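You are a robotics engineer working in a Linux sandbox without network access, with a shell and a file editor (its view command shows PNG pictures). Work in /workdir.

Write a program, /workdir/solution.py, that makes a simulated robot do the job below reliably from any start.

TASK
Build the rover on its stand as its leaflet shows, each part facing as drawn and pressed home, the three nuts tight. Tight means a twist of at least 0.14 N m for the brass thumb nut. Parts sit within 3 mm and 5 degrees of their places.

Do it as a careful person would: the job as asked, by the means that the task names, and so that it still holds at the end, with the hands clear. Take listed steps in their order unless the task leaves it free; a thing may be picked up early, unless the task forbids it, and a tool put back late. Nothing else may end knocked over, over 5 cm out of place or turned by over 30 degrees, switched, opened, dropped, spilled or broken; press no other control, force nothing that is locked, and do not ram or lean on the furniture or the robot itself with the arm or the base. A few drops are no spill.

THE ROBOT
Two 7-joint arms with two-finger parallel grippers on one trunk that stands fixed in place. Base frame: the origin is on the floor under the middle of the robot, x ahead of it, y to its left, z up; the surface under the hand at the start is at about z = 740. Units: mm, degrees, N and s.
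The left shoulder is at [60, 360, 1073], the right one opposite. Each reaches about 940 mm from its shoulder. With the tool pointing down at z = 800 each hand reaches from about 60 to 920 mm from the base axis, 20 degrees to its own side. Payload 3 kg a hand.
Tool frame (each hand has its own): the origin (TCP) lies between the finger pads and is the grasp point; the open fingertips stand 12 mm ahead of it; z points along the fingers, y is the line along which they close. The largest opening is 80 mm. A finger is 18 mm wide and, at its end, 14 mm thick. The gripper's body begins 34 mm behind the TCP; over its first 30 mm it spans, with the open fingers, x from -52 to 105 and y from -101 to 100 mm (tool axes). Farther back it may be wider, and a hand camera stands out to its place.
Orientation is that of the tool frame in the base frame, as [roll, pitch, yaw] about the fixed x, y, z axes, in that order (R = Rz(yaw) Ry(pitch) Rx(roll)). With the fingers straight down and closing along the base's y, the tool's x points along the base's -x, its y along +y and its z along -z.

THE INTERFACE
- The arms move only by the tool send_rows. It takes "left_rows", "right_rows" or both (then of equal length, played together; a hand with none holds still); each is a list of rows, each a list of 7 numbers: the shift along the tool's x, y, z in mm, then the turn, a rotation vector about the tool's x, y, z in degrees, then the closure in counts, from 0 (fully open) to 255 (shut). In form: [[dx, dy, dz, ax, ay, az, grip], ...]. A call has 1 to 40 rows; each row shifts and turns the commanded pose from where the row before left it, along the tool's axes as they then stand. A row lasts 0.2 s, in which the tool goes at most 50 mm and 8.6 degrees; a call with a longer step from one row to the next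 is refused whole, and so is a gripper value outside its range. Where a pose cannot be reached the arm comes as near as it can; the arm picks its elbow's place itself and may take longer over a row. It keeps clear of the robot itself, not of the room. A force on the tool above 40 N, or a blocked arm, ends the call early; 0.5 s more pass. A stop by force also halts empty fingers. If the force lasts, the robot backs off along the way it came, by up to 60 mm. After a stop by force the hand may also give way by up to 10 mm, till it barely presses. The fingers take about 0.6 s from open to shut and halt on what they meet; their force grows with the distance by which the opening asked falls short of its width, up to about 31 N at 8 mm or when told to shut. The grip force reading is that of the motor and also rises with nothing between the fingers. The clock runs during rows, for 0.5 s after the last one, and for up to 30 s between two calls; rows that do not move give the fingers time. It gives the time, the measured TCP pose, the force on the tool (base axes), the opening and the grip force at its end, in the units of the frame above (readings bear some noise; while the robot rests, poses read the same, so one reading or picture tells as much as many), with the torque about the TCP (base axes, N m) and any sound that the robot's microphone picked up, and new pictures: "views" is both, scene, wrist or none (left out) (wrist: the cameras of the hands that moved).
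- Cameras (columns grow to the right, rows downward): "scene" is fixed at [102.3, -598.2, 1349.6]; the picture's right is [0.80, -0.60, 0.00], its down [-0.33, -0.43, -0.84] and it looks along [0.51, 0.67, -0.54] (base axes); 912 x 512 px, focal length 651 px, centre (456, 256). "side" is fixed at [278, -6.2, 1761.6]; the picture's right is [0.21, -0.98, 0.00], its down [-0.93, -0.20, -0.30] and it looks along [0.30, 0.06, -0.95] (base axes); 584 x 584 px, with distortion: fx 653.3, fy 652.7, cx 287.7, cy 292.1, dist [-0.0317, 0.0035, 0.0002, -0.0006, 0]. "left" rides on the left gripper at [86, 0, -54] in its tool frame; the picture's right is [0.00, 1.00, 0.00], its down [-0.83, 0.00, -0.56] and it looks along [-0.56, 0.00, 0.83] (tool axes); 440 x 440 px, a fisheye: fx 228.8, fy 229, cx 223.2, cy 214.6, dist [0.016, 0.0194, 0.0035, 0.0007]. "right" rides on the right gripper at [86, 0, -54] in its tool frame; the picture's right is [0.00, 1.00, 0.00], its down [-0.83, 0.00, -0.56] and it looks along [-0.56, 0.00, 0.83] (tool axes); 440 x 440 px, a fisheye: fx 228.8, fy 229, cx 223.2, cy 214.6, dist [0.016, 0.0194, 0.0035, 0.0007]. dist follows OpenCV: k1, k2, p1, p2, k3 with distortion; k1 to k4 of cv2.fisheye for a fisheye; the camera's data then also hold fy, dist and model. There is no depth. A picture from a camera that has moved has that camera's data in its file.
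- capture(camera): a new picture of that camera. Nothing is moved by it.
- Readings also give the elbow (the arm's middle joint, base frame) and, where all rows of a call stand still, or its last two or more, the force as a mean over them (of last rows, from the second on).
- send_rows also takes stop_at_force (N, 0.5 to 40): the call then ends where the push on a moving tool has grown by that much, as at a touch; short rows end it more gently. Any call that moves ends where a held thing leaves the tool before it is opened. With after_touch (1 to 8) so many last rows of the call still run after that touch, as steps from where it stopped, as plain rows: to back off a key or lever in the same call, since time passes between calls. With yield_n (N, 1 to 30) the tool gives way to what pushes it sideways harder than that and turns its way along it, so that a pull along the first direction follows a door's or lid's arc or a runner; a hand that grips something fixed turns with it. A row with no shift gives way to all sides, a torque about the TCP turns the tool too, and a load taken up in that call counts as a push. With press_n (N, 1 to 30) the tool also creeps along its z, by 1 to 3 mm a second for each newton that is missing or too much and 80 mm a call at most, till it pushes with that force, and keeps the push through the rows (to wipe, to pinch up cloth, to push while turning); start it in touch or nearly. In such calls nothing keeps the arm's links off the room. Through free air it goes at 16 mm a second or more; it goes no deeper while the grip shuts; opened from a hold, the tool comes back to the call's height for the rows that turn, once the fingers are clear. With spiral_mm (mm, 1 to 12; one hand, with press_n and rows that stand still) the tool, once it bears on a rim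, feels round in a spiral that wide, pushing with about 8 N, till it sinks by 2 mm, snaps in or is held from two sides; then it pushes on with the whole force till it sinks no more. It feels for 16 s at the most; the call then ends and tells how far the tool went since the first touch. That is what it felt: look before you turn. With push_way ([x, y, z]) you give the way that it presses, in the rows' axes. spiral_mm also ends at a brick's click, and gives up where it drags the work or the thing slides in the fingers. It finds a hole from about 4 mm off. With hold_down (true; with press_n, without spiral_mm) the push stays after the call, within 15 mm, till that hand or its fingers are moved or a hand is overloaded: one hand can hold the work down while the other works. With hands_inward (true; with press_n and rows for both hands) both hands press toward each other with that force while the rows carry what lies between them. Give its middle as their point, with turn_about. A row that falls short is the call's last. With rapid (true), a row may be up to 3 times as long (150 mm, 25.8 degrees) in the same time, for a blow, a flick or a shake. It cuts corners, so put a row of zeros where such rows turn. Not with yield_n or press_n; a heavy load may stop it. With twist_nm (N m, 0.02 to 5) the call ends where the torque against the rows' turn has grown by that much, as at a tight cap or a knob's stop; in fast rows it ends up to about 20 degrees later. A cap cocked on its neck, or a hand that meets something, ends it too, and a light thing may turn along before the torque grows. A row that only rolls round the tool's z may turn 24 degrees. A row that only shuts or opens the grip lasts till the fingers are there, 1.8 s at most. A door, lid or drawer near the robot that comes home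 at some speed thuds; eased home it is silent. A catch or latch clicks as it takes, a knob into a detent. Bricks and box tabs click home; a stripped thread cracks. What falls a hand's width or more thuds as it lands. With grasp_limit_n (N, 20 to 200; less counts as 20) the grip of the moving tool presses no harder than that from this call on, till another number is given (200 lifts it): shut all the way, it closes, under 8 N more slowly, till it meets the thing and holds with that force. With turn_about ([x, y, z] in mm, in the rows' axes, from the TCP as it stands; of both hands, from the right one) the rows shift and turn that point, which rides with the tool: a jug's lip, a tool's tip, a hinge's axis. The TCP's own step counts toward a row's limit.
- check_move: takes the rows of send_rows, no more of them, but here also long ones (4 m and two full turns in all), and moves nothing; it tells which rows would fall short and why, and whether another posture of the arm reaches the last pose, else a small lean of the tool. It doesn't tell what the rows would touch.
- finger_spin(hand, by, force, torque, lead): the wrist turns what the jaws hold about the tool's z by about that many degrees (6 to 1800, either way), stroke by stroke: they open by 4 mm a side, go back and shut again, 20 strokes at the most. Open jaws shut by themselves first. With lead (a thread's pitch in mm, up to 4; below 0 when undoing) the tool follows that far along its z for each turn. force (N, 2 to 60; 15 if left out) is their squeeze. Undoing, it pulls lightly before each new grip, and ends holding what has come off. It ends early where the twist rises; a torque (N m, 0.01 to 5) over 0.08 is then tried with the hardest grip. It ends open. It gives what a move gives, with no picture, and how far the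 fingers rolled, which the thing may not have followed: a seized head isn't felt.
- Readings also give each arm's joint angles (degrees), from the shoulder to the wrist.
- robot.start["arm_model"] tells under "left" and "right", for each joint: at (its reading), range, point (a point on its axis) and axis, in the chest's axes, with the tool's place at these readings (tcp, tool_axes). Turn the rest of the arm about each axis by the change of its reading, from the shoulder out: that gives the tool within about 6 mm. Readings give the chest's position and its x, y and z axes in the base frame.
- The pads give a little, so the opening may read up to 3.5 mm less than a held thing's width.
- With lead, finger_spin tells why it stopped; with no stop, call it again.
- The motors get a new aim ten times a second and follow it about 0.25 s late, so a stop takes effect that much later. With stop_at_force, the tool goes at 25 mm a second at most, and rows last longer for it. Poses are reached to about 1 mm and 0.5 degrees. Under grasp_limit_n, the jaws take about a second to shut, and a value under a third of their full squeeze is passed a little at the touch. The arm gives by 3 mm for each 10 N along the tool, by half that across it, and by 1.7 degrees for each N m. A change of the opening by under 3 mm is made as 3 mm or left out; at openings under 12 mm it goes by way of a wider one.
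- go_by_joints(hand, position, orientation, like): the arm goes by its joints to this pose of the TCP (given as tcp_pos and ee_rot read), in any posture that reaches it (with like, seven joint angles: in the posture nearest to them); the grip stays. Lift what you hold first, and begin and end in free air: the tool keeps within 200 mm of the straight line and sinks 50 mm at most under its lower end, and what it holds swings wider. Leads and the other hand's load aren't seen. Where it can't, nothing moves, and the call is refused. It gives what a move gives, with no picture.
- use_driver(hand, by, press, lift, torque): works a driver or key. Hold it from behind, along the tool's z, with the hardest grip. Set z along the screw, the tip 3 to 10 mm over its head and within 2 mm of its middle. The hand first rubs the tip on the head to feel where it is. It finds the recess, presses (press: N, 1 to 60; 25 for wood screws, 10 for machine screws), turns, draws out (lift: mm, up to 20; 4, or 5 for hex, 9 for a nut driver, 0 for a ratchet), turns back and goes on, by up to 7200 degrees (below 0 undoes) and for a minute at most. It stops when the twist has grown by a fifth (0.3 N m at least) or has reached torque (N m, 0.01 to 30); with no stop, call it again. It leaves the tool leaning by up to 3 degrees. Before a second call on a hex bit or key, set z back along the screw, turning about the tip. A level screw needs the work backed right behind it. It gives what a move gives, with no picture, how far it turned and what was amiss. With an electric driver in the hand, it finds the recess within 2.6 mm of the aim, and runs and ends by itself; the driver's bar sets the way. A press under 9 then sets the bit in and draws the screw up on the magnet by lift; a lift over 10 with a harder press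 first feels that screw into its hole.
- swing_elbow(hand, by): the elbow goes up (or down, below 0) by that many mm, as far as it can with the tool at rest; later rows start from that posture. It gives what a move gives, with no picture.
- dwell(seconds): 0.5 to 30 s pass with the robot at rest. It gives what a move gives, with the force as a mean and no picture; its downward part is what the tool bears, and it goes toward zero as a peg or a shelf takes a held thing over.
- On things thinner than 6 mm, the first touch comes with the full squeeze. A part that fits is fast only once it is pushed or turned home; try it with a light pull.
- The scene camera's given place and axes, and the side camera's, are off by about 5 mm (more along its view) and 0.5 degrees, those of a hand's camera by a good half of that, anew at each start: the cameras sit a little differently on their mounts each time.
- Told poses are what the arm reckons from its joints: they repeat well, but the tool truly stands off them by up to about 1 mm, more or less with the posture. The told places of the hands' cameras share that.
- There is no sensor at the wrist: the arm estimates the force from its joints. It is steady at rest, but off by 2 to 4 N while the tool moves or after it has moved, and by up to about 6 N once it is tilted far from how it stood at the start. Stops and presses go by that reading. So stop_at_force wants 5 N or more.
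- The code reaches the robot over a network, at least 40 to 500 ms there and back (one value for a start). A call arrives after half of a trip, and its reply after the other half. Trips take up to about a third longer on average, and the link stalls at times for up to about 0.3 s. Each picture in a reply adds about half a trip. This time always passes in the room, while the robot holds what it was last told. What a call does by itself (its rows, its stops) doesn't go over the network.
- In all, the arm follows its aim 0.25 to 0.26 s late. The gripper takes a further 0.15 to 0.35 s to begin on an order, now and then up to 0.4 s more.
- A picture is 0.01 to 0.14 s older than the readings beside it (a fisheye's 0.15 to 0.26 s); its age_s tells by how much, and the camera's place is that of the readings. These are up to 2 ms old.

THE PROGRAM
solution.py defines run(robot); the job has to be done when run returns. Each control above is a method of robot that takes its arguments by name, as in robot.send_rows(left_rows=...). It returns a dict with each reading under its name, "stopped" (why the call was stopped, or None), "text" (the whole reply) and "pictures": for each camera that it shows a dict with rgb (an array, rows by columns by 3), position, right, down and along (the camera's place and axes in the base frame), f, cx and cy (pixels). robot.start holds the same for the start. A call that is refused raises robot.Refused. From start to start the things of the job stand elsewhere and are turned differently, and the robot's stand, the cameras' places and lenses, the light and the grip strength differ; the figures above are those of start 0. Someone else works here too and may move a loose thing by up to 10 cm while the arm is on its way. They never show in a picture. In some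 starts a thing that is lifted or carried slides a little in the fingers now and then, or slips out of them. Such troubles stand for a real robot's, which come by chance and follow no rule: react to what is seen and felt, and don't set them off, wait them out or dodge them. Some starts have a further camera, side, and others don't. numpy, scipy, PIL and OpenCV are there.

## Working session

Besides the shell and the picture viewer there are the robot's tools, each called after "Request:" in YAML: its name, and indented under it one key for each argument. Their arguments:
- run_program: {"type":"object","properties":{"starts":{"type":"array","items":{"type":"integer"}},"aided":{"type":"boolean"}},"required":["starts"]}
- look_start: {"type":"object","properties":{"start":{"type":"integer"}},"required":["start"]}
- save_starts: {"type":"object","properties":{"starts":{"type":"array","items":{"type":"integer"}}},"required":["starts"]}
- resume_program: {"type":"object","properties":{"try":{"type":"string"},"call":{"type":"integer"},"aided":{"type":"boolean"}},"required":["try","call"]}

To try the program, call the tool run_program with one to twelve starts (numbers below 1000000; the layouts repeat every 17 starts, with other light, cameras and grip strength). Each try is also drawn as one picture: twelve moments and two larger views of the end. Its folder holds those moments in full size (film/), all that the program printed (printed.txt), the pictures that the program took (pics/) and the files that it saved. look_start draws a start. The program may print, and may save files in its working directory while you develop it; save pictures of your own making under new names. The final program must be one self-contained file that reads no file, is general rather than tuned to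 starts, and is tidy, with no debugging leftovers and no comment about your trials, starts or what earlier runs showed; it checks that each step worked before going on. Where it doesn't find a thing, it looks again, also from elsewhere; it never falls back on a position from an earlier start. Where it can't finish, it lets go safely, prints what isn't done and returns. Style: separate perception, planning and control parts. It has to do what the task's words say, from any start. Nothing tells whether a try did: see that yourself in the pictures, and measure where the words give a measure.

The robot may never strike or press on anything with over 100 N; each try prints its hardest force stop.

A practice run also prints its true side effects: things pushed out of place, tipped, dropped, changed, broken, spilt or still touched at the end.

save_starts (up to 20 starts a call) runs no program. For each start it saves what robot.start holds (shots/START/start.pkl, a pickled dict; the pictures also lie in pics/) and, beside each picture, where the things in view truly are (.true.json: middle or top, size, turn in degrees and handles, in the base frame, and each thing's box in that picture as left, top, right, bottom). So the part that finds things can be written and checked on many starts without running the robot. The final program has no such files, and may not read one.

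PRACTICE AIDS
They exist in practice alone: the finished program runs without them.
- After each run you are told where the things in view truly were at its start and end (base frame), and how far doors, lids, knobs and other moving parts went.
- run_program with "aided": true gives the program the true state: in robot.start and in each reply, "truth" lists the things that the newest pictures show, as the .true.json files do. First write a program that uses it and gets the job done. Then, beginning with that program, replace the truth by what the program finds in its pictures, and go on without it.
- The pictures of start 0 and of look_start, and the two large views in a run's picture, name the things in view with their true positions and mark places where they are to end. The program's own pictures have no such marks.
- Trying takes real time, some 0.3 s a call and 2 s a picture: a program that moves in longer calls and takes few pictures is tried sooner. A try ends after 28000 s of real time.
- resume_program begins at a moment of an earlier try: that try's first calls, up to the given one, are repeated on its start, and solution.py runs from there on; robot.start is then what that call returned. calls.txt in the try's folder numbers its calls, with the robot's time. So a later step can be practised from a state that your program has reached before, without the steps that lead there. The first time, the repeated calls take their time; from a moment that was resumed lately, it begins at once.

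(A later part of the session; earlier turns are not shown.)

```bash
cd /workdir; cat src/e_find.py src/e_work.py
```

```text
# ----------------------------------------------------------------------------
# Perception: finding things by their colours
# ----------------------------------------------------------------------------

HUES = ("yellow", "orange", "red", "purple", "blue", "teal", "board", "green", "white")
CLASSES = HUES + ("black",)
LIKENESS = dict(brass="yellow", plate="white", tab="white", finger="white", steel="white", hole="black")
CLASS_OF = np.array([[LIKENESS.get(material, material) == name for name in CLASSES] for material in MATERIALS], np.float32)
CLASS_OF[MATERIALS.index("steel"), -2:] = 0.65, 0.15
KEY_COLOURS = {"chassis": "blue", "battery": "green", "bumper": "orange", "sleeve": "white", "yellow motor": "yellow",
               "blue motor": "blue", "deck": "board", "nut": "yellow", "sensor": "teal", "wheel": "black",
               "cradled wheel": "black", "radio": "purple", "driver": "red"}


def ramp(values, low, high):
    return np.clip((values - low) / (high - low), 0, 1)


def chroma(colours):
    return (colours - colours.mean(-1, keepdims=True)) / (colours.sum(-1, keepdims=True) + 0.05)


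def colour_classes(view):
    """For each pixel, how much it belongs to each of CLASSES.  The bench, lit or in shadow, belongs to none."""
    relative = blur(view.image, 0.5) / view.bench.astype(np.float32)
    hue, bright = chroma(relative), relative.mean(2)
    hues = chroma(np.array([COLOURS[name] for name in HUES], np.float32))
    reach, along = (hues * hues).sum(1), hue @ hues.T
    share = np.clip(along / reach, 0, 1.3)
    miss = (hue * hue).sum(2, keepdims=True) - 2 * share * along + share * share * reach
    miss += 0.0006 * (share < 0.3)
    nearness = np.exp((miss.min(2, keepdims=True) - miss) / 0.0006)
    classes = nearness / nearness.sum(2, keepdims=True) * ramp(share, 0.25, 0.7)
    bare = (classes.sum(2) < 0.1) * (bright > 0.3) * view.usable
    small = [cv2.resize(layer, None, fx=0.25, fy=0.25, interpolation=cv2.INTER_AREA) for layer in (bare * bright, bare)]
    total, weight = (blur(layer, 2.5) + 0.02 * blur(layer, 10) + 1e-5 for layer in small)
    bright = bright / cv2.resize(total / weight, bright.shape[::-1])
    classes[..., :-1] *= ramp(bright, 0.1, 0.25)[..., None]
    uncoloured = 1 - classes[..., :-1].sum(2)
    black = uncoloured * ramp(bright, 0.62, 0.38)
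    classes[..., -1] = np.maximum(classes[..., -1] * ramp(bright, 0.38, 0.62), uncoloured * ramp(bright, 1.2, 1.5))
    return np.dstack([classes, black])


class Sight:
    """What a view shows clear of the hand, in colour classes and edges."""

    def __init__(self, view):
        self.view, lens = view, view.lens
        self.classes, self.edges = (255 * colour_classes(view)).astype(np.uint8), view.edges(3)
        fingers = Drawing(lens, view.in_camera([view.fingers]), (0, 0, lens.cols, lens.rows), 1).face > 0
        self.clear = (view.usable > 0) & (cv2.dilate(fingers.astype(np.uint8), np.ones((11, 11), np.uint8)) == 0)
        self.clear[[0, -1]] = self.clear[:, [0, -1]] = False

    def sample(self, layer, points):
        """A layer of the picture at a grid of points in space, and where it counts."""
        pixels = self.view.pixel(points).astype(np.float32)
        return [cv2.remap(image.astype(np.float32), pixels, None, cv2.INTER_LINEAR) for image in (layer, self.clear)]

    def worth(self, shape, pose):
        """How good a look this is at a thing."""
        middles = carry(pose, [solid.pose[:3, 3] + sign * solid.pose[:3, :3] @ solid.half for solid in shape for sign in (-1, 1)])
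        cols, rows = np.clip(self.view.pixel(middles), 0, (self.view.lens.cols - 1, self.view.lens.rows - 1)).astype(int).T
        way = self.view.pose[:3, 3] - pose[:3, 3]
        return max(0.0, 2 * self.clear[rows, cols].mean() - 1) ** 2 * max(way[2], 0) / length(way) ** 2

    def match(self, shape, pose, slack=0.0, others=()):
        """How well a thing's colours match, from 0 to 1, at its best place within slack of a pose; and that place."""
        view = self.view
        scene = view.in_camera([(shape, pose)])
        play = round(slack * view.lens.focal[0] / length(scene[0][1][:3, 3]))
        window = window_around(view.lens, scene, 4)
        if window is None:
            return 0.0, pose
        left, top, right, bottom = window
        drawing = Drawing(view.lens, scene + view.in_camera(others), window, 1)
        own = drawing.owner[drawing.face] == 0
        clear = self.clear[top:bottom, left:right] & (own | (drawing.face == 0))
        drawn = blur(CLASS_OF[drawing.material[drawing.face]] * own[..., None], 0.7) * clear[..., None]
        around = cv2.dilate(own.astype(np.float32), np.ones((7, 7), np.uint8)) * clear
        rows = np.clip(np.arange(top - play, bottom + play), 0, view.lens.rows - 1)
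        cols = np.clip(np.arange(left - play, right + play), 0, view.lens.cols - 1)
        seen = self.classes[np.ix_(rows, cols)] * np.float32(1 / 255)
        extent = (drawn * drawn).sum((0, 1))
        score = np.zeros((2 * play + 1,) * 2)
        for c in np.flatnonzero(extent > 2):
            common = cv2.matchTemplate(seen[..., c].copy(), drawn[..., c].copy(), cv2.TM_CCORR)
            present = cv2.matchTemplate(seen[..., c] ** 2, around, cv2.TM_CCORR)
            score += 2 * common / (present + extent[c]) * extent[c] ** 0.7 / (extent[extent > 2] ** 0.7).sum()
        row, col = np.unravel_index(score.argmax(), score.shape)
        pixel = view.pixel(pose[:3, 3])
        return float(score.max()), placed(pose, view.on_level(pixel + (col - play, row - play), pose[2, 3]))

    def outline(self, shape, pose, others=()):
        """The share of a thing's edges that the picture shows."""
        view = self.view
        scene = view.in_camera([(shape, pose), view.fingers, *others])
        window = window_around(view.lens, scene[:1], 5)
        if window is None:
            return 0.0
        area, drawing = np.s_[window[1]:window[3], window[0]:window[2]], Drawing(view.lens, scene, window, 2)
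        colours = view.tints[drawing.material] * drawing.lighting(view.up)[:, None]
        colours[0] = view.bench
        own = (drawing.owner[drawing.foremost(2)[0]] == 0) & (view.usable[area] > 0)
        own &= blur(drawing.per_pixel((drawing.material == VAGUE)[drawing.face]), 1.0) < 0.05
        drawn = edge_field(blur(drawing.per_pixel(colours[drawing.face]), 1.0), view.bench, 0.04, 5) * own[..., None]
        return float((self.edges[area] * drawn).sum() / (np.linalg.norm(drawn, axis=2).sum() + 1))

    def likeness(self, shape, pose, others=()):
        """How well both the colours and the edges of a thing match at a pose."""
        colours = self.match(shape, pose, 1.0, others)[0]
        return min(0.5 * colours + self.outline(shape, pose, others), 1.3 * colours)


def grid(middle, reach, height, step):
    """Points on a level square; the first index counts along x."""
    along = np.arange(-reach, reach + step, step, dtype=float)
    x, y = np.meshgrid(middle[0] + along, middle[1] + along, indexing="ij")
    return np.dstack([x, y, np.full(x.shape, float(height))])


def colour_spots(sights, name, points, size):
    """The places, strongest first, where the sights agree on a patch of a colour."""
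    total, weight = 0.0, 0.05
    for sight in sights:
        values, clear = sight.sample(sight.classes[..., CLASSES.index(name)], points)
        total, weight = total + values * clear / 255, weight + clear
    sigma = size / (points[1, 0, 0] - points[0, 0, 0])
    strength = blur(total / weight, sigma) - blur(total / weight, 2 * sigma)
    peaks = (strength == cv2.dilate(strength, np.ones((2 * int(2 * sigma) + 1,) * 2, np.uint8))) & (strength > 0.02)
    return points[peaks][np.argsort(-strength[peaks])]


class Find:
    def __init__(self, kind, pose, score):
        self.kind, self.pose, self.score, self.relayed = kind, pose, score, False


def best_sights(sights, shape, pose, count):
    ranked = sorted(((sight.worth(shape, pose), n) for n, sight in enumerate(sights)), reverse=True)
    return [sights[n] for worth, n in ranked[:count] if worth > 0.35 * ranked[0][0] > 0]


def search(sights, kind, rests, middle, reach, count, allowed=lambda point: True):
    """Where things of a kind may lie, in one of some resting poses, within reach of a point; the best first."""
    shape, key = SHAPES[kind], CLASSES.index(KEY_COLOURS[kind])
    keyed = [carry(solid.pose, Drawing.CORNERS * solid.half) for solid in shape if CLASS_OF[solid.material, key] == 1]
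    anchor = np.average(np.mean(keyed, 1), 0, np.ptp(keyed, axis=1).prod(1))
    _, width, span = np.sort(np.ptp(np.vstack(keyed), axis=0))
    size = 0.3 * math.sqrt(width * span)
    points = grid(middle, reach, np.mean([carry(rest, anchor)[2] for rest in rests]), max(2.5, size / 4))
    spots = [spot for spot in colour_spots(sights, CLASSES[key], points, size) if allowed(spot)]
    guesses = []
    for spot in spots[:count * (12 if ROUND.get(kind) == 2 else 2) + 3]:
        trials = []
        for rest in rests:
            poses = [shift(*spot[:2]) @ turn(z=yaw) @ shift(*-carry(rest, anchor)[:2]) @ rest
                     for yaw in range(0, 1 if stands_on_end(kind, rest) else 360, 15)]
            looks = best_sights(sights, shape, poses[0], 3)
            matches = [[sight.match(shape, pose, 0.5 * (span - width + size) + 6) for sight in looks] for pose in poses]
            matches = [sorted(match, key=first)[len(match) // 3:] for match in matches if match]
            trials += [(np.mean([score for score, _ in match]), match[-1][1]) for match in matches]
        rivals = []
        for score, pose in sorted(trials, key=first, reverse=True):
            distinct = all(apart(pose, other)[1] > 40 for _, other in rivals)
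            if distinct and score > max([0.4] + [other - 0.12 for other, _ in rivals]) and allowed(pose[:3, 3]):
                rivals.append((score, pose))
        guesses += [rivals[:4]] if rivals else []
    finds = []
    for rivals in sorted(guesses, key=lambda rivals: -rivals[0][0]):
        if len(finds) < 3 * count + 1 and all(apart(rivals[0][1], find.pose)[0] > 0.5 * width + 5 for find in finds):
            finds.append(max((settled(sights, kind, pose) for _, pose in rivals), key=lambda find: find.score))
    return sorted((find for find in finds if allowed(find.pose[:3, 3])), key=lambda find: -find.score)


def settled(sights, kind, pose, others=()):
    """A thing that rests on something level, fitted to the best sights of it."""
    shape = SHAPES[kind]
    sights = best_sights(sights, shape, pose, 4)
    if not sights:
        return Find(kind, pose, 0.0)
    body = Body(shape, pose, (8, 8, 0, 0, 0, 15), shift(*pose[:3, 3]))
    refine([sight.view for sight in sights[:3]], [body], others, (2, 1, 1, 0.5, 0))
    scores = sorted(sight.likeness(shape, body.pose, others) for sight in sights)
    return Find(kind, body.pose, np.mean(scores[len(scores) // 3:]))


class Bench:
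    """What the sights show of the bench around the stand: how high its leaflets are, and its clutter may be."""

    REACH, STEP, LEAFLET_SLOPE = 520, 2, 2.3
    FRONT_EDGE, WALL = -252, 350

    def __init__(self, sights, middle):
        self.middle = np.round(middle[:2])
        points = grid(self.middle, self.REACH, BENCH_TOP, self.STEP)
        low, high = (self._share(sights, points + height * UP, lambda classes: classes.sum(2) > 60)[1] for height in (7, 30))
        self.clutter = (low * np.where(high, 75, 25)).astype(np.float32)
        white, hull = self._share(sights, points, lambda classes: classes[..., CLASSES.index("white")] > 100)
        behind = points[..., 0] > middle[0] + 110
        paper = cv2.morphologyEx((behind & hull & (white > 0.6)).astype(np.uint8), cv2.MORPH_OPEN, np.ones((3, 25), np.uint8))
        paper = cv2.dilate(paper, np.ones((1, 9), np.uint8))
        foot = np.where(paper.any(0), paper.argmax(0), len(paper))
        foot = maximum_filter1d(minimum_filter1d(foot, 41), 41)
        foot = minimum_filter1d(np.where(foot < minimum_filter1d(foot, 81) + 15, foot, len(paper)), 3)
        run = (np.arange(len(paper))[:, None] - foot + 3) * self.STEP
        self.leaflets = np.clip(self.LEAFLET_SLOPE * run, 0, 320).astype(np.float32)
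        self.leaflets[points[..., 0] > middle[0] + self.WALL] = 600
        self.clutter[points[..., 0] < middle[0] + self.FRONT_EDGE + 8] = 20

    @staticmethod
    def _share(sights, points, test):
        """The share of the sights in which each point passes a test, and whether it does in nearly all of them."""
        total, weight = 0.0, 0.0
        for sight in sights:
            values, clear = sight.sample(test(sight.classes), points)
            total, weight = total + values * clear, weight + clear
        return total / (weight + 1e-3), total >= 0.85 * weight - 0.2

    def cell(self, point):
        return tuple(np.clip(np.round((point[:2] - self.middle + self.REACH) / self.STEP), 0, len(self.clutter) - 1).astype(int))

    def is_open(self, point):
        return point[0] > self.middle[0] + self.FRONT_EDGE + 5 and self.leaflets[self.cell(point + (8, 0, 0))] == 0

    def account_for(self, kind, pose):
        """A thing that is known is no clutter."""
        outline = cv2.convexHull(np.array([self.cell(point)[::-1] for point in carry(pose, cloud(kind, 12))], np.int32))
        cv2.fillConvexPoly(self.clutter, outline, 0)
        cv2.polylines(self.clutter, [outline], True, 0, 32 // self.STEP)
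# ----------------------------------------------------------------------------
# Perception: what is known of the workplace, and how pictures bring it up to date
# ----------------------------------------------------------------------------


def resting_pose(kind):
    return shift(z=BENCH_TOP + CRADLE_HEIGHT * (kind == "wheel"))


def covers(kind, pose, point, margin):
    """Whether a point lies over a thing."""
    level = spun(pose, pose[:3, 3], -heading(pose[:3, 0]))
    outline = carry(level, cloud(kind, 12))[:, :2]
    point = carry(level @ inverse(pose), point)[:2]
    return bool((outline.min(0) - margin < point).all() and (point < outline.max(0) + margin).all())


def hub_outward(sights, pose):
    """A wheel's pose, turned round if its hub is seen on the other face."""
    vote = 0.0
    for sight in sights:
        eye = carry(inverse(pose), sight.view.pose[:3, 3])
        face = carry(pose @ shift(y=9.5 * np.sign(eye[1])) @ turn(x=90), grid((0, 0), 9, 0, 1.5))
        orange, clear = sight.sample(sight.classes[..., CLASSES.index("orange")], face)
        vote += np.sign(eye[1]) * (eye[1] / length(eye) ** 2) ** 2 * clear.min() * (min(orange.mean() / 255, 0.2) - 0.08)
    return pose @ turn(z=180) if vote > 0 else pose


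def find_chassis(sight, middle):
    finds = search([sight], "chassis", [shift(z=BENCH_TOP + CHASSIS_HEIGHT)], middle, 400, 1)
    log('chassis', [(round(f.score, 2), f.pose[:3, 3]) for f in finds])  #dev
    return finds[0].pose if finds and finds[0].score > 0.6 else None


class Workplace:
    """The rover as far as it is built, and the things around it."""

    BIG_TO_SMALL = "deck", "bumper", "yellow motor", "blue motor", "wheel", "battery", "sensor", "radio", "driver", "nut", "sleeve"
    LIKE = 0.58

    def __init__(self, sights, close_views, guess):
        """Fitting the chassis and its stand to views from several sides also tells how the cameras are mounted."""
        guess = settled(sights, "chassis", guess).pose
        bodies = [Body(SHAPES[kind], guess, (5, 5, 0.05, 0.02, 0.02, 3)) for kind in ("chassis", "stand")]
        refine(close_views, bodies, levels=(4, 3, 2, 2, 1, 1, 0.5, 0.5, 0, 0, 0), mounts=True)
        self.chassis, self.stand = (body.pose for body in bodies)
        self.bench = Bench(sights, self.stand[:3, 3])
        self.bench.account_for("stand", self.stand)
        self.fitted, self.loose, self.cradles, self.impostors = [], [], [], []

    def seat(self, step):
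        return self.chassis @ step.seat

    def way(self, step):
        return self.chassis[:3, :3] @ step.way

    def scene(self, without=(), fitted=None):
        """Kinds and poses of all known things."""
        parts = [(step.kind, self.seat(step)) for step in (self.fitted if fitted is None else fitted)]
        return [("stand", self.stand), ("chassis", self.chassis)] + parts + self._unbuilt(without)

    def _unbuilt(self, without=()):
        return [("cradle", pose) for pose in self.cradles] + [(find.kind, find.pose) for find in self.loose if find not in without]

    @staticmethod
    def _shapes_near(pose, scene):
        return [(SHAPES[kind], other) for kind, other in scene if length(other[:3, 3] - pose[:3, 3]) < 170]

    def finds(self, kind):
        return [find for find in self.loose if find.kind == kind]

    def missing(self, kind):
        return sum(step.kind == kind and step not in self.fitted for step in STEPS) - len(self.finds(kind))

    def take_stock(self, sights, middle, reach, width=350, kinds=BIG_TO_SMALL):
        """Search some sights for the parts whose places aren't known, up to width on either side of the stand."""
        def allowed(point):
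            return (abs(point[1] - self.stand[1, 3]) < width and self.bench.is_open(point)
                    and not any(covers(name, pose, point, 5) for name, pose in known)
                    and all(name != kind or length((point - pose[:3, 3])[:2]) > 20 for name, pose in self.impostors))

        for kind in kinds:
            count = self.missing(kind)
            known = [("chassis", self.chassis)] + [(find.kind, find.pose) for find in self.loose]
            shape = "cradled wheel" if kind == "wheel" else kind
            finds = search(sights, shape, [resting_pose(kind)], middle, reach, count, allowed) if count > 0 else []
            log('stock', kind, [(round(float(f.score), 2), f.pose[:2, 3].round().tolist(), round(heading(f.pose[:3, 0]))) for f in finds]) if count > 0 else 0  #dev
            for find in finds[:count]:
                if find.score > self.LIKE:
                    self._add(kind, find, sights)

    def _add(self, kind, find, sights):
        pose = hub_outward(sights, find.pose) if kind == "wheel" else find.pose
        self.loose.append(Find(kind, pose, find.score))
        self.bench.account_for(find.kind, pose)
        if kind == "wheel":
            self.cradles = [other for other in self.cradles if apart(pose, other)[0] > 30] + [pose]

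    def sighting(self, find, view, spread):
        """A loose part, fitted to a close view within some mm of where it was."""
        shape, sight = SHAPES[find.kind], Sight(view)
        others = self._shapes_near(find.pose, self.scene([find]))
        guess = sight.match(shape, find.pose, spread, others)[1] if spread > 2 else find.pose
        spin = 0 if stands_on_end(find.kind, guess) else 2 * spread
        pose = refine([view], [Body(shape, guess, (spread, spread, 0, 0, 0, spin), shift(*guess[:3, 3]))], others, (2, 1, 1, 0.5, 0, 0))
        seen = Find(find.kind, hub_outward([sight], pose) if find.kind == "wheel" else pose, sight.likeness(shape, pose, others))
        log('confirm', find.kind, seen.score, six(inverse(find.pose) @ pose)[[0, 1, 5]]); keep('confirm', view, [(shape, pose)] + others)  #dev
        return seen

    def confirm(self, find, view):
        """Whether a loose part is seen near its place, which is then brought up to date."""
        seen = self.sighting(find, view, 6)
        if seen.score > self.LIKE:
            find.pose = seen.pose
        return seen.score > self.LIKE

    def at_seat(self, view, step):
        """How far from its seat, as a vector, a part is seen on the rover; None where it isn't seen there."""
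        shape, seat = SHAPES[step.kind], self.seat(step)
        built = [(SHAPES["chassis"], np.eye(4))] + [(SHAPES[other.kind], other.seat) for other in self.fitted if other is not step]
        rover = Body(merged(built), self.chassis, (0.8, 0.8, 0.4, 0.05, 0.05, 0.6))
        middle = shift(*cloud(step.kind, 12).mean(0))
        part = Body(shape, seat, (0.4, 0.4, 4, 1, 1, 0) if step.kind == "nut" else (1, 1, 1.5, 2, 2, 2), seat @ middle)
        if step.kind == "nut":
            part.step[2] = 3
            part.pose = raised(seat, 3)
        others = self._shapes_near(seat, [("stand", self.stand)] + self._unbuilt())
        refine([view], [part, rover], others, (3, 2, 1, 1, 0.5, 0, 0))
        score = Sight(view).likeness(shape, part.pose, others + [(rover.shape, rover.pose)])
        error = (part.pose @ middle - rover.pose @ step.seat @ middle)[:3, 3]
        log('seat', step.name, score, error, 'rover', rover.step); keep('seat', view, [(shape, part.pose), (rover.shape, rover.pose)] + others)  #dev
        return error if score > self.LIKE - 0.03 else None
```

```bash
cd /workdir; cat src/f_plan.py src/g_arm.py
```

```text
# ----------------------------------------------------------------------------
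# Planning: what an arm can reach, where there is room, how to hold a part
# ----------------------------------------------------------------------------


def tool_pose(position, yaw, tilt=0.0):
    """Fingers down, the camera on the side that yaw names; a tilt above 0 points the fingers toward that side."""
    return shift(*position) @ turn(z=yaw) @ turn(x=180) @ turn(y=tilt)


def yaw_and_lean(pose):
    """A tool's orientation as a yaw with the fingers down, followed by a lean about a level axis."""
    lean = unit(np.cross(-UP, pose[:3, 2])) * angle_between(-UP, pose[:3, 2])
    return heading((turn(*-lean) @ pose)[:3, 0]), lean


class Linkage:
    """The posture of an arm with its elbow up."""

    UPPER, FORE, CRANK, WRIST, FLANGE = 326.6, 392.8, 12.1, 88.0, 207.0

    def __init__(self, start, side):
        chest = np.array(start["chest axes"]).T
        self.sense = 1 if side == "right" else -1
        self.shoulder = np.array(start["chest position"]) + chest @ start["arm_model"][side]["point"][0]

    def posture(self, poses):
        """The wrist's distance from the shoulder, its bend, its twist about the forearm, and the last joint's angle."""
        axis = poses[..., :3, 2]
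        flange = poses[..., :3, 3] - self.FLANGE * axis - self.shoulder
        forearm = unit(across(flange, UP)) - 0.3 * UP
        for _ in range(3):
            outward = unit(across(forearm, axis))
            span = flange - self.WRIST * outward
            stretch, along = np.sqrt(dot(span, span)), unit(span)
            cosine = (self.FORE ** 2 + stretch ** 2 - self.UPPER ** 2) / (2 * self.FORE * stretch)
            dip, below = np.arccos(np.minimum(cosine, 1)) + math.radians(self.CRANK), unit(across(-UP, along))
            forearm = along * np.cos(dip) + below * np.sin(dip)
        twist = angle_between(across(axis, forearm), below * np.cos(dip) - along * np.sin(dip))
        roll = self.sense * np.degrees(np.arctan2(dot(poses[..., :3, 1], outward), -dot(poses[..., :3, 0], outward)))
        return stretch[..., 0], angle_between(forearm, axis), twist, wrap(roll[..., 0] + 50) - 50

    def strain(self, poses):
        """Near 0 for an easy pose, more toward the limits, infinite beyond them."""
        stretch, bend, twist, roll = self.posture(poses)
        flange = poses[..., :3, 3] - self.FLANGE * poses[..., :3, 2] - self.shoulder
        inward = self.sense * np.degrees(np.arctan2(flange[..., 1], flange[..., 0]))
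        within = (285 < stretch) & (stretch < 708) & (bend > 12) & (twist < 70) & (-198 < roll) & (roll < 95) & (inward < 56)
        over = (stretch - 686) / 14, (340 - stretch) / 40, (28 - bend) / 12, (twist - 40) / 25, (abs(roll + 50) - 120) / 25, (inward - 45) / 6
        return np.where(within, sum(np.maximum(value, 0) ** 2 for value in over) + abs(roll + 20) / 600, math.inf)

    def sweep(self, start, goal, roll):
        """Poses from start to goal that turn the wrist, which stands at roll, the way round that it can go."""
        (yaw, lean), (goal_yaw, goal_lean) = yaw_and_lean(start), yaw_and_lean(goal)
        swing = wrap(heading(goal[:3, 3] - self.shoulder) - heading(start[:3, 3] - self.shoulder))
        expected = swing - self.sense * (self.posture(goal)[3] - roll)
        change = expected + wrap(goal_yaw - yaw - expected)
        count = math.ceil(max(apart(start, goal)[0] / 44, math.hypot(change, length(goal_lean - lean)) / 8.0, 1))
        poses = []
        for share in np.linspace(0, 1, count + 1)[1:]:
            pose = turn(*(lean + share * (goal_lean - lean))) @ tool_pose((0, 0, 0), yaw + share * change)
            poses.append(placed(pose, start[:3, 3] + share * (goal[:3, 3] - start[:3, 3])))
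        return poses

    def vantages(self, point, yaw, tilt, ahead):
        """Poses that have a point some way ahead of the fingers, leaning no more than the reach asks, the best first."""
        outward = unit(across(point - self.shoulder, UP))
        upright = tool_pose((0, 0, 0), heading(outward) + yaw, tilt) @ shift(-20, 0, -ahead)
        leans = np.arange(-12, 43, 6)
        poses = np.array([shift(*point) @ turn(*np.cross(outward, UP) * lean) @ upright for lean in leans])
        costs = self.strain(poses) + abs(leans) / 20
        return [poses[n] for n in np.argsort(costs) if costs[n] < math.inf]


HAND_POINTS = np.vstack([surface(HAND[:-1], 7), surface(HAND[-1:], 18)])


def finger_points(width):
    return surface(finger_shape(width), 3)


class Relief:
    """The height of everything on the bench, as it is and widened by some margins."""

    MARGINS = 0, 1.5, 4, 10

    def __init__(self, bench, scene):
        self.bench, self.size = bench, len(bench.leaflets) * bench.STEP
        heights = BENCH_TOP + cv2.resize(bench.leaflets, (self.size, self.size), interpolation=cv2.INTER_NEAREST)
        for kind, pose in scene:
            points = carry(pose, cloud(kind, 0.7))
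            np.maximum.at(heights, self.cells(points), points[:, 2].astype(np.float32))
        discs = [cv2.getStructuringElement(cv2.MORPH_ELLIPSE, (2 * int(margin) + 1,) * 2) for margin in self.MARGINS]
        self.layers = [cv2.dilate(heights, disc) for disc in discs]
        self.clutter = BENCH_TOP + cv2.resize(bench.clutter, (self.size, self.size), interpolation=cv2.INTER_NEAREST)

    def cells(self, points):
        return tuple(np.clip(points[:, :2] - self.bench.middle + self.bench.REACH + 0.5, 0, self.size - 1).astype(int).T)

    def room(self, points, above):
        """The widest margin that some points keep, beside things and up to above over them; -1 where they touch."""
        cells = self.cells(points)
        for margin, layer in zip(self.MARGINS[::-1], self.layers[::-1]):
            if (points[:, 2] - layer[cells]).min() > min(margin + 0.3, above):
                return margin
        return -1

    def in_clutter(self, points):
        return bool((points[:, 2] < self.clutter[self.cells(points)]).any())

    def hand_cost(self, tool):
        points = carry(tool, HAND_POINTS)
        return {10: 0, 4: 1.0, 1.5: 4.0}.get(self.room(points, 10), math.inf) + self.in_clutter(points)

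    def finger_cost(self, tool, width):
        points = carry(tool, finger_points(round(2 * width) / 2))
        cost = {10: 0, 4: 0.1, 1.5: 0.8, 0: 0.8}.get(self.room(points, 1.2), math.inf) + self.in_clutter(points)
        return cost + 1.2 * np.clip(3.2 - (points[:, 2] - self.layers[1][self.cells(points)]).min(), 0, 2)

    def has_room_for(self, kind, pose):
        points = carry(pose, cloud(kind, 4))
        return self.room(points + 11 * UP, 10) == 10 and not self.in_clutter(points + UP)

    def free_spots(self):
        """Bare places in front of the stand, the roomiest first."""
        taken = np.maximum(self.layers[0], self.clutter) > BENCH_TOP + 0.5
        space = cv2.distanceTransform((~taken).astype(np.uint8), cv2.DIST_L2, 3)
        spots = grid(self.bench.middle, 240, BENCH_TOP, 10).reshape(-1, 3)
        handy = np.r_[self.bench.middle - (170, 0), BENCH_TOP]
        merit = np.minimum(space[self.cells(spots)], 70) - 0.06 * np.linalg.norm(spots - handy, axis=1)
        chosen = []
        for spot in spots[np.argsort(-merit)][:500]:
            if all(length(spot - other) > 55 for other in chosen):
                chosen.append(spot)
        return chosen[:8]


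class Grasp:
    """A pose of the tool in a part's frame.  A skew one meets the part aslant: it is good for carrying only."""

    def __init__(self, pose, width, cost, tilt, skew):
        self.pose, self.width, self.cost, self.tilt, self.skew = pose, width, cost, tilt, skew


@functools.lru_cache(maxsize=None)
def grasps(kind, skews=(0,)):
    """The ways to hold a part without touching it elsewhere, the plainest first."""
    found = []
    flips, skews = ((0,), (0,)) if ROUND.get(kind) == 2 else ((0, 180), skews)
    tilts = 0, 6, -6, 12, -12, 18, -18, 24, -24, 30, 38, 46
    for rank, (middle, yaw, width, bites) in enumerate(PINCHES[kind]):
        for flip, skew, tilt, (depth, bite) in itertools.product(flips, skews, tilts, enumerate(bites)):
            pose = tool_pose(middle, yaw + flip + skew, tilt) @ shift(z=bite - 12)
            x, y, z = carry(inverse(pose), cloud(kind, 1.5)).T
            met = y[(abs(x) < 10) & (abs(y) < width / 2 + 22) & (z < 12.8)]
            fits = np.ptp(met) < width + 14 if skew else abs(met).max() < width / 2 + 0.8
            if fits and not ((abs(x) < 30) & (z < -31)).any():
                cost = 0.8 * rank + 0.5 * depth + 0.6 * (tilt / 20) ** 2 + abs(tilt) / 100 + bool(skew) + abs(skew) / 15
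                pose, span = (pose @ shift(y=(met.min() + met.max()) / 2), np.ptp(met)) if skew else (pose, width)
                found.append(Grasp(pose, span, cost, tilt, skew))
    return sorted(found, key=price)


def lookalikes(kind, pose):
    """The poses in which a part looks the same."""
    if kind not in ROUND:
        return pose[None]
    step = 15 if abs(pose[2, ROUND[kind]]) > 0.7 else 6
    return np.array([pose @ turn(*np.eye(3)[ROUND[kind]] * angle) for angle in range(0, 360, step)])


class Hold:
    """One end of a transfer: the part's pose, the tool's pose and how far the fingers open there."""

    def __init__(self, cost, part=None, tool=None, opening=None):
        self.cost, self.part, self.tool, self.opening = cost, part, tool, opening


class Transfer:
    def __init__(self, cost, side=None, grasp=None, pick=None, place=None):
        self.cost, self.side, self.grasp, self.pick, self.place = cost, side, grasp, pick, place


class Stroke:
    """A way to turn a nut: the tool's pose about the nut's axis goes clockwise from the angle start by arc."""

    def __init__(self, cost, side=None, grasp=None, start=None, arc=None):
        self.cost, self.side, self.grasp, self.start, self.arc = cost, side, grasp, start, arc


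def price(option):
    return option.cost


class Planner:
    """Plans among the things of a relief.  Gaps and offsets come with what speaks against them."""

    LOOK_HEIGHT = 60
    PICK_GAPS = (16, 0), (10, 0.4), (6, 1.2)
    RELEASE_GAPS = (4.5, 0), (2.5, 0.3)
    OFFSETS = (0, 0), (9, 1.5), (-9, 1.5), (17, 2.2), (-17, 2.2), (24, 3), (-24, 3)
    SKEWS = 0, 15, -15, 30, -30, 45, -45

    def __init__(self, linkages, relief, shunned=()):
        self.linkages, self.relief, self.shunned = linkages, relief, shunned

    def hold(self, side, grasp, parts, gaps, ways=(), offsets=OFFSETS[:1], limit=math.inf):
        """The best of some poses of a part for a grasp.  ways gives the further poses that the tool has to take.

        With an offset the hand stands to one side, and the closing fingers draw the part to their middle."""
        options = []
        for offset, dislike in offsets:
            tools = np.array([way @ parts @ grasp.pose @ shift(y=offset) for way in (np.eye(4), *ways)])
            slant, down = abs(tools[0, :, 2, 1]), -tools[0, :, 2, 2]
            strain = self.linkages[side].strain(np.concatenate([tools, shift(z=self.LOOK_HEIGHT) @ tools[-1:]])).max(0)
            costs = np.where((down > 0.55) & (slant < (0.1 if offset else 0.6)), dislike + strain + 4 * slant ** 2, math.inf)
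            options += [(costs[n], parts[n], tools[:, n], grasp.width + 2 * abs(offset)) for n in np.flatnonzero(costs < limit)]
        best = Hold(math.inf)
        for cost, part, tools, span in sorted(options, key=first):
            if cost >= limit:
                break
            cost += max(self.relief.hand_cost(tool) for tool in tools)
            cost += sum(3 for pose in self.shunned if max(apart(pose, tools[0])) < 14)
            for gap, dislike in gaps:
                if cost + dislike < limit and span + gap < 80:
                    total = cost + dislike + max(self.relief.finger_cost(tool, span + gap) for tool in tools)
                    if total < limit:
                        best, limit = Hold(total, part, tools[0], span + gap), total
        return best

    def pick(self, side, kind, grasp, starts, limit):
        offsets = self.OFFSETS[:1 if kind == "wheel" else None]
        return self.hold(side, grasp, starts, self.PICK_GAPS, (), offsets, limit)

    def transfer(self, kind, start, goal, ways=(), limit=math.inf):
        """The best way to take a part straight from its start to its goal."""
        best = Transfer(math.inf)
        starts, goals = lookalikes(kind, start), lookalikes(kind, goal)
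        for grasp, side in itertools.product(grasps(kind), self.linkages):
            if grasp.cost < limit:
                place = self.hold(side, grasp, goals, self.RELEASE_GAPS, ways, limit=limit - grasp.cost)
                if place.cost < math.inf:
                    pick = self.pick(side, kind, grasp, starts, limit - grasp.cost - place.cost)
                    if pick.cost < math.inf:
                        best = Transfer(grasp.cost + place.cost + pick.cost, side, grasp, pick, place)
                        limit = best.cost - 0.2
        return best

    def stops(self, kind):
        """Poses in which a part can be set down on the bench, spot by spot."""
        yaws = (0,) if ROUND.get(kind) == 2 else range(0, 360, 45)
        for spot in self.relief.free_spots():
            poses = [shift(*spot) @ turn(z=yaw) for yaw in yaws]
            yield [pose for pose in poses if self.relief.has_room_for(kind, pose)]

    def picks(self, kind, start, limit=math.inf):
        """The best ways just to lift a part, as transfers without a place."""
        picks, starts = [], lookalikes(kind, start)
        for grasp, side in itertools.product(grasps(kind, self.SKEWS), self.linkages):
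            if grasp.cost < limit:
                pick = self.pick(side, kind, grasp, starts, limit - grasp.cost)
                if pick.cost < math.inf:
                    picks.append(Transfer(grasp.cost + pick.cost, side, grasp, pick))
                    limit = min(limit, picks[-1].cost + 2.5)
        return sorted(picks, key=price)[:12]

    def relay(self, kind, start, goal, ways=(), limit=math.inf):
        """The first of two transfers that take a part to its goal by way of a free spot.  Its cost is that of both."""
        best, picks = Transfer(math.inf), self.picks(kind, start, limit)
        for count, stops in enumerate(self.stops(kind) if picks else ()):
            for stop in stops:
                second = self.transfer(kind, stop, goal, ways, limit - picks[0].cost).cost
                for leg in picks:
                    cost = leg.cost + second
                    if cost < limit:
                        place = self.hold(leg.side, leg.grasp, lookalikes(kind, stop), self.PICK_GAPS, limit=limit - cost)
                        if place.cost < math.inf:
                            best = Transfer(cost + place.cost, leg.side, leg.grasp, leg.pick, place)
                            limit = best.cost - 0.2
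            if best.cost < picks[0].cost + 2 + 1.5 * count:
                break
        return best

    def stroke(self, centre):
        """The best way to turn the nut that sits at a centre."""
        best, angles = Stroke(math.inf), np.arange(0, 360, 10)
        spins = np.array([shift(*centre) @ turn(z=angle) for angle in angles])
        for grasp, (side, linkage) in itertools.product(grasps("nut"), self.linkages.items()):
            tools = spins @ grasp.pose
            strains = linkage.strain(tools)
            if grasp.cost + 300 / min(270, 10 * (strains < 3).sum() + 1) < best.cost:
                costs = [strain + self.relief.hand_cost(tool) + self.relief.finger_cost(tool, grasp.width + 6)
                         if strain < 3 else math.inf for strain, tool in zip(strains, tools)]
                for start in range(len(angles)):
                    worst = np.maximum.accumulate(np.take(costs, start - np.arange(28), mode="wrap"))
                    totals = grasp.cost + worst[1:] + 300 / angles[1:28]
                    if totals.min() < best.cost:
                        best = Stroke(totals.min(), side, grasp, angles[start], angles[1 + totals.argmin()])
        return best

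    def route(self, side, start, goal, roll, points):
        """Legs, each a list of poses, that lead from start to goal and keep some points of the tool clear of everything."""
        best, linkage, floor = (math.inf, None), self.linkages[side], min(start[2, 3], goal[2, 3])
        detours = itertools.product((0, 80, 170), (0, 20, 45, 75, 110, 150, 200))
        for back, rise in sorted(detours, key=lambda detour: 2 * detour[0] + detour[1]):
            corners = [raised(pose, max(0.0, floor + rise - pose[2, 3])) for pose in (start, goal)]
            corners[1:1] = [moved(pose, (-min(back, max(0.0, pose[0, 3] - 480)), 0, 0)) for pose in corners if back]
            legs, middle = [[pose] for pose in corners + [goal]], len(corners) // 2
            legs[middle] = linkage.sweep(corners[middle - 1], corners[middle], roll)
            poses = sum(legs[:-1], [])
            faults = sum(strain == math.inf and apart(start, pose)[0] > 5 for pose, strain in zip(poses, linkage.strain(np.array(poses))))
            fine = (a @ nudge(six(inverse(a) @ b) * share) for a, b in zip(poses, poses[1:])
                    for share in np.linspace(0, 1, 3 + int(apart(a, b)[0] / 12))[1:])
            for pose in itertools.chain(poses[:1], fine):
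                if faults >= best[0]:
                    break
                faults += {10: 0, 4: 3, 1.5: 10}.get(self.relief.room(carry(pose, points) - 4 * UP, 10), 100)
            best = min(best, (faults, legs), key=first)
            if not faults:
                break
        log('route faults', best[0], 'back', back, 'rise', rise) if best[0] else 0  #dev
        return best[1]
# ----------------------------------------------------------------------------
# Control: one arm
# ----------------------------------------------------------------------------


class Setback(Exception):
    """Something didn't go as planned; the step can be tried again."""


class Load:
    """A part in a hand: where it came from, its pose in the tool's frame, and the view of it as it was taken."""

    def __init__(self, kind, grasp, origin, pose, view):
        self.kind, self.grasp, self.origin, self.view = kind, grasp, origin, view
        self.pose = self.pose_as_taken = pose


class Arm:
    """One arm with its hand and camera.  aim is the pose that the rows sent so far add up to."""

    def __init__(self, robot, side):
        self.robot, self.side = robot, side
        self.linkage = Linkage(robot.start, side)
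        self.camera = Camera(robot.start["pictures"][side])
        self.snapped, self.parked, self.load = False, False, None
        self._read(robot.start)
        self.aim, self.opening = self.pose.copy(), 80.0

    def _read(self, reply):
        self.reply = reply
        self.pose = shift(*reply[self.side + "_tcp_pos"])
        self.pose[:3, :3] = Rotation.from_euler("xyz", reply[self.side + "_ee_rot"], degrees=True).as_matrix()
        self.width = reply[self.side + "_gripper_width"]
        self.force = np.array(reply[self.side + "_ft_force"], float)
        self.torque = np.array(reply[self.side + "_torque"], float)
        self.joints = reply[self.side + "_joint angles"]
        self.snapped |= "snap" in reply["text"].partition("heard")[2]
        return reply

    @property
    def empty(self):
        return self.width < 2

    def _rows(self, poses, step):
        """Rows of tenths of a mm or degree, each with the aim that it leads to."""
        rows, aim, last = [], self.aim, self.aim
        for pose in poses:
            way = six(inverse(last) @ pose)
            count = math.ceil(max(length(way[:3]) / step, length(way[3:]) / 8.3) - 0.004)
            for share in range(1, count + 1):
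                row = np.round(six(inverse(aim) @ last @ nudge(way * share / count)), 1)
                aim = aim @ nudge(row)
                rows.append((row, aim))
            last = pose if count else last
        return rows

    def _send(self, rows, rest, bearing=False, **options):
        rows = rows + [(np.zeros(6), rows[-1][1] if rows else self.aim)] * rest
        for start in range(0, len(rows), 40):
            batch = rows[start:start + 40]
            grip = int(np.clip(round(255 * (1 - self.opening / 80)), 0, 255))
            numbers = [[float(value) for value in row] + [grip] for row, _ in batch]
            reply = self._read(self.robot.send_rows(**{self.side + "_rows": numbers}, **options))
            distance, angle = apart(batch[-1][1], self.pose)
            short = bool(reply["stopped"]) or (not bearing and (distance > 6 or angle > 4))
            log_call(self, len(batch), options, distance, angle)  #dev
            self.aim = self.pose.copy() if short or "press_n" in options else batch[-1][1]
            if self.load and self.empty:
                raise Setback("the part slipped out of the fingers")
            if short:
                return False
        return True

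    def move(self, *poses, step=45.0, rest=0, **options):
        """Go through the poses and stand still for some rows.  Tells whether the last pose was reached."""
        return self._send(self._rows(poses, step), rest, **options)

    def roll(self, angle):
        """Turn about the tool's own z, which may go faster than other turns."""
        count = math.ceil(abs(angle) / 23.5)
        row = np.array([0, 0, 0, 0, 0, round(angle / count, 1)])
        return self._send([(row, self.aim @ nudge(row * (n + 1))) for n in range(count)], 0)

    def circle(self, centre, angle, sink=0.0, **options):
        """Turn clockwise about the upright through a point, sinking a little on the way."""
        shares = np.linspace(0, 1, math.ceil(abs(angle) / (4 if options else 8)) + 1)[1:]
        return self.move(*(raised(spun(self.aim, centre, -angle * share), -sink * share) for share in shares), **options)

    def rise(self, height=Planner.LOOK_HEIGHT):
        self.move(raised(self.aim, 12), raised(self.aim, height), step=12)

    def settle(self, goal, within=0.35):
        """Go to a pose in free air, then take out what the joints' friction leaves."""
        reached = self.move(goal, step=12, rest=1)
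        for _ in range(2):
            if reached and max(apart(self.pose, goal)) > within:
                self.aim = self.pose.copy()
                reached = self.move(goal, rest=1)
        return reached

    def feel(self, goal, step=3):
        """Go slowly toward a pose.  A touch counts when it is felt twice at one place.  Tells whether the way was free."""
        touched = None
        for _ in range(5):
            if self.move(goal, step=step, stop_at_force=7):
                return True
            if touched is not None and apart(touched, self.pose)[0] < 1.5:
                break
            touched = self.pose
        return False

    def spiral(self, way, force, width):
        """Feel round for a hole, pushing along a way."""
        self.move(rest=3, press_n=force, spiral_mm=width, push_way=[float(value) for value in way @ self.pose[:3, :3]])

    def push(self, way, forces):
        """Bear straight along a way with one force after another till something snaps, then ease off."""
        idle, free = self.force, True
        for force in forces:
            missing = force * way + self.force - idle
            free = self.move(moved(self.aim, 0.15 * missing + 0.22 * (missing @ way) * way), step=3, rest=1, bearing=True)
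            if self.snapped or not free:
                break
        if free:
            self.move(placed(self.aim, self.pose[:3, 3]), step=5, rest=1)

    def jaws(self, opening, rest=1):
        self.opening = opening
        self.move(rest=rest)

    def let_go(self, opening):
        held, self.load = self.width, None
        for more in 0, 3, 6:
            self.jaws(min(max(opening, held + 3) + more, 80), 2)
            if self.width > held + 1.8:
                return

    def askew(self):
        """Whether the elbow or the wrist has wandered far from its plain posture."""
        return abs(self.joints[2]) > 45 or abs(self.joints[4]) > 115

    def straighten(self):
        if abs(self.joints[2]) > 25 or abs(self.joints[4]) > 60:
            position, orientation = (self.reply[self.side + name] for name in ("_tcp_pos", "_ee_rot"))
            with contextlib.suppress(self.robot.Refused):
                self._read(self.robot.go_by_joints(hand=self.side, position=position, orientation=orientation, like=[0, -20, 0, 140, 0, 60, 0]))
                log_call(self, 0, {'joints': 1}, 0, 0)  #dev
                self.aim = self.pose.copy()

    def view(self):
        self.move(rest=1)
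        reply = self.robot.capture(camera=self.side)
        count_picture()  #dev
        return View(self.camera, reply["pictures"][self.side], self.pose, self.width)
```

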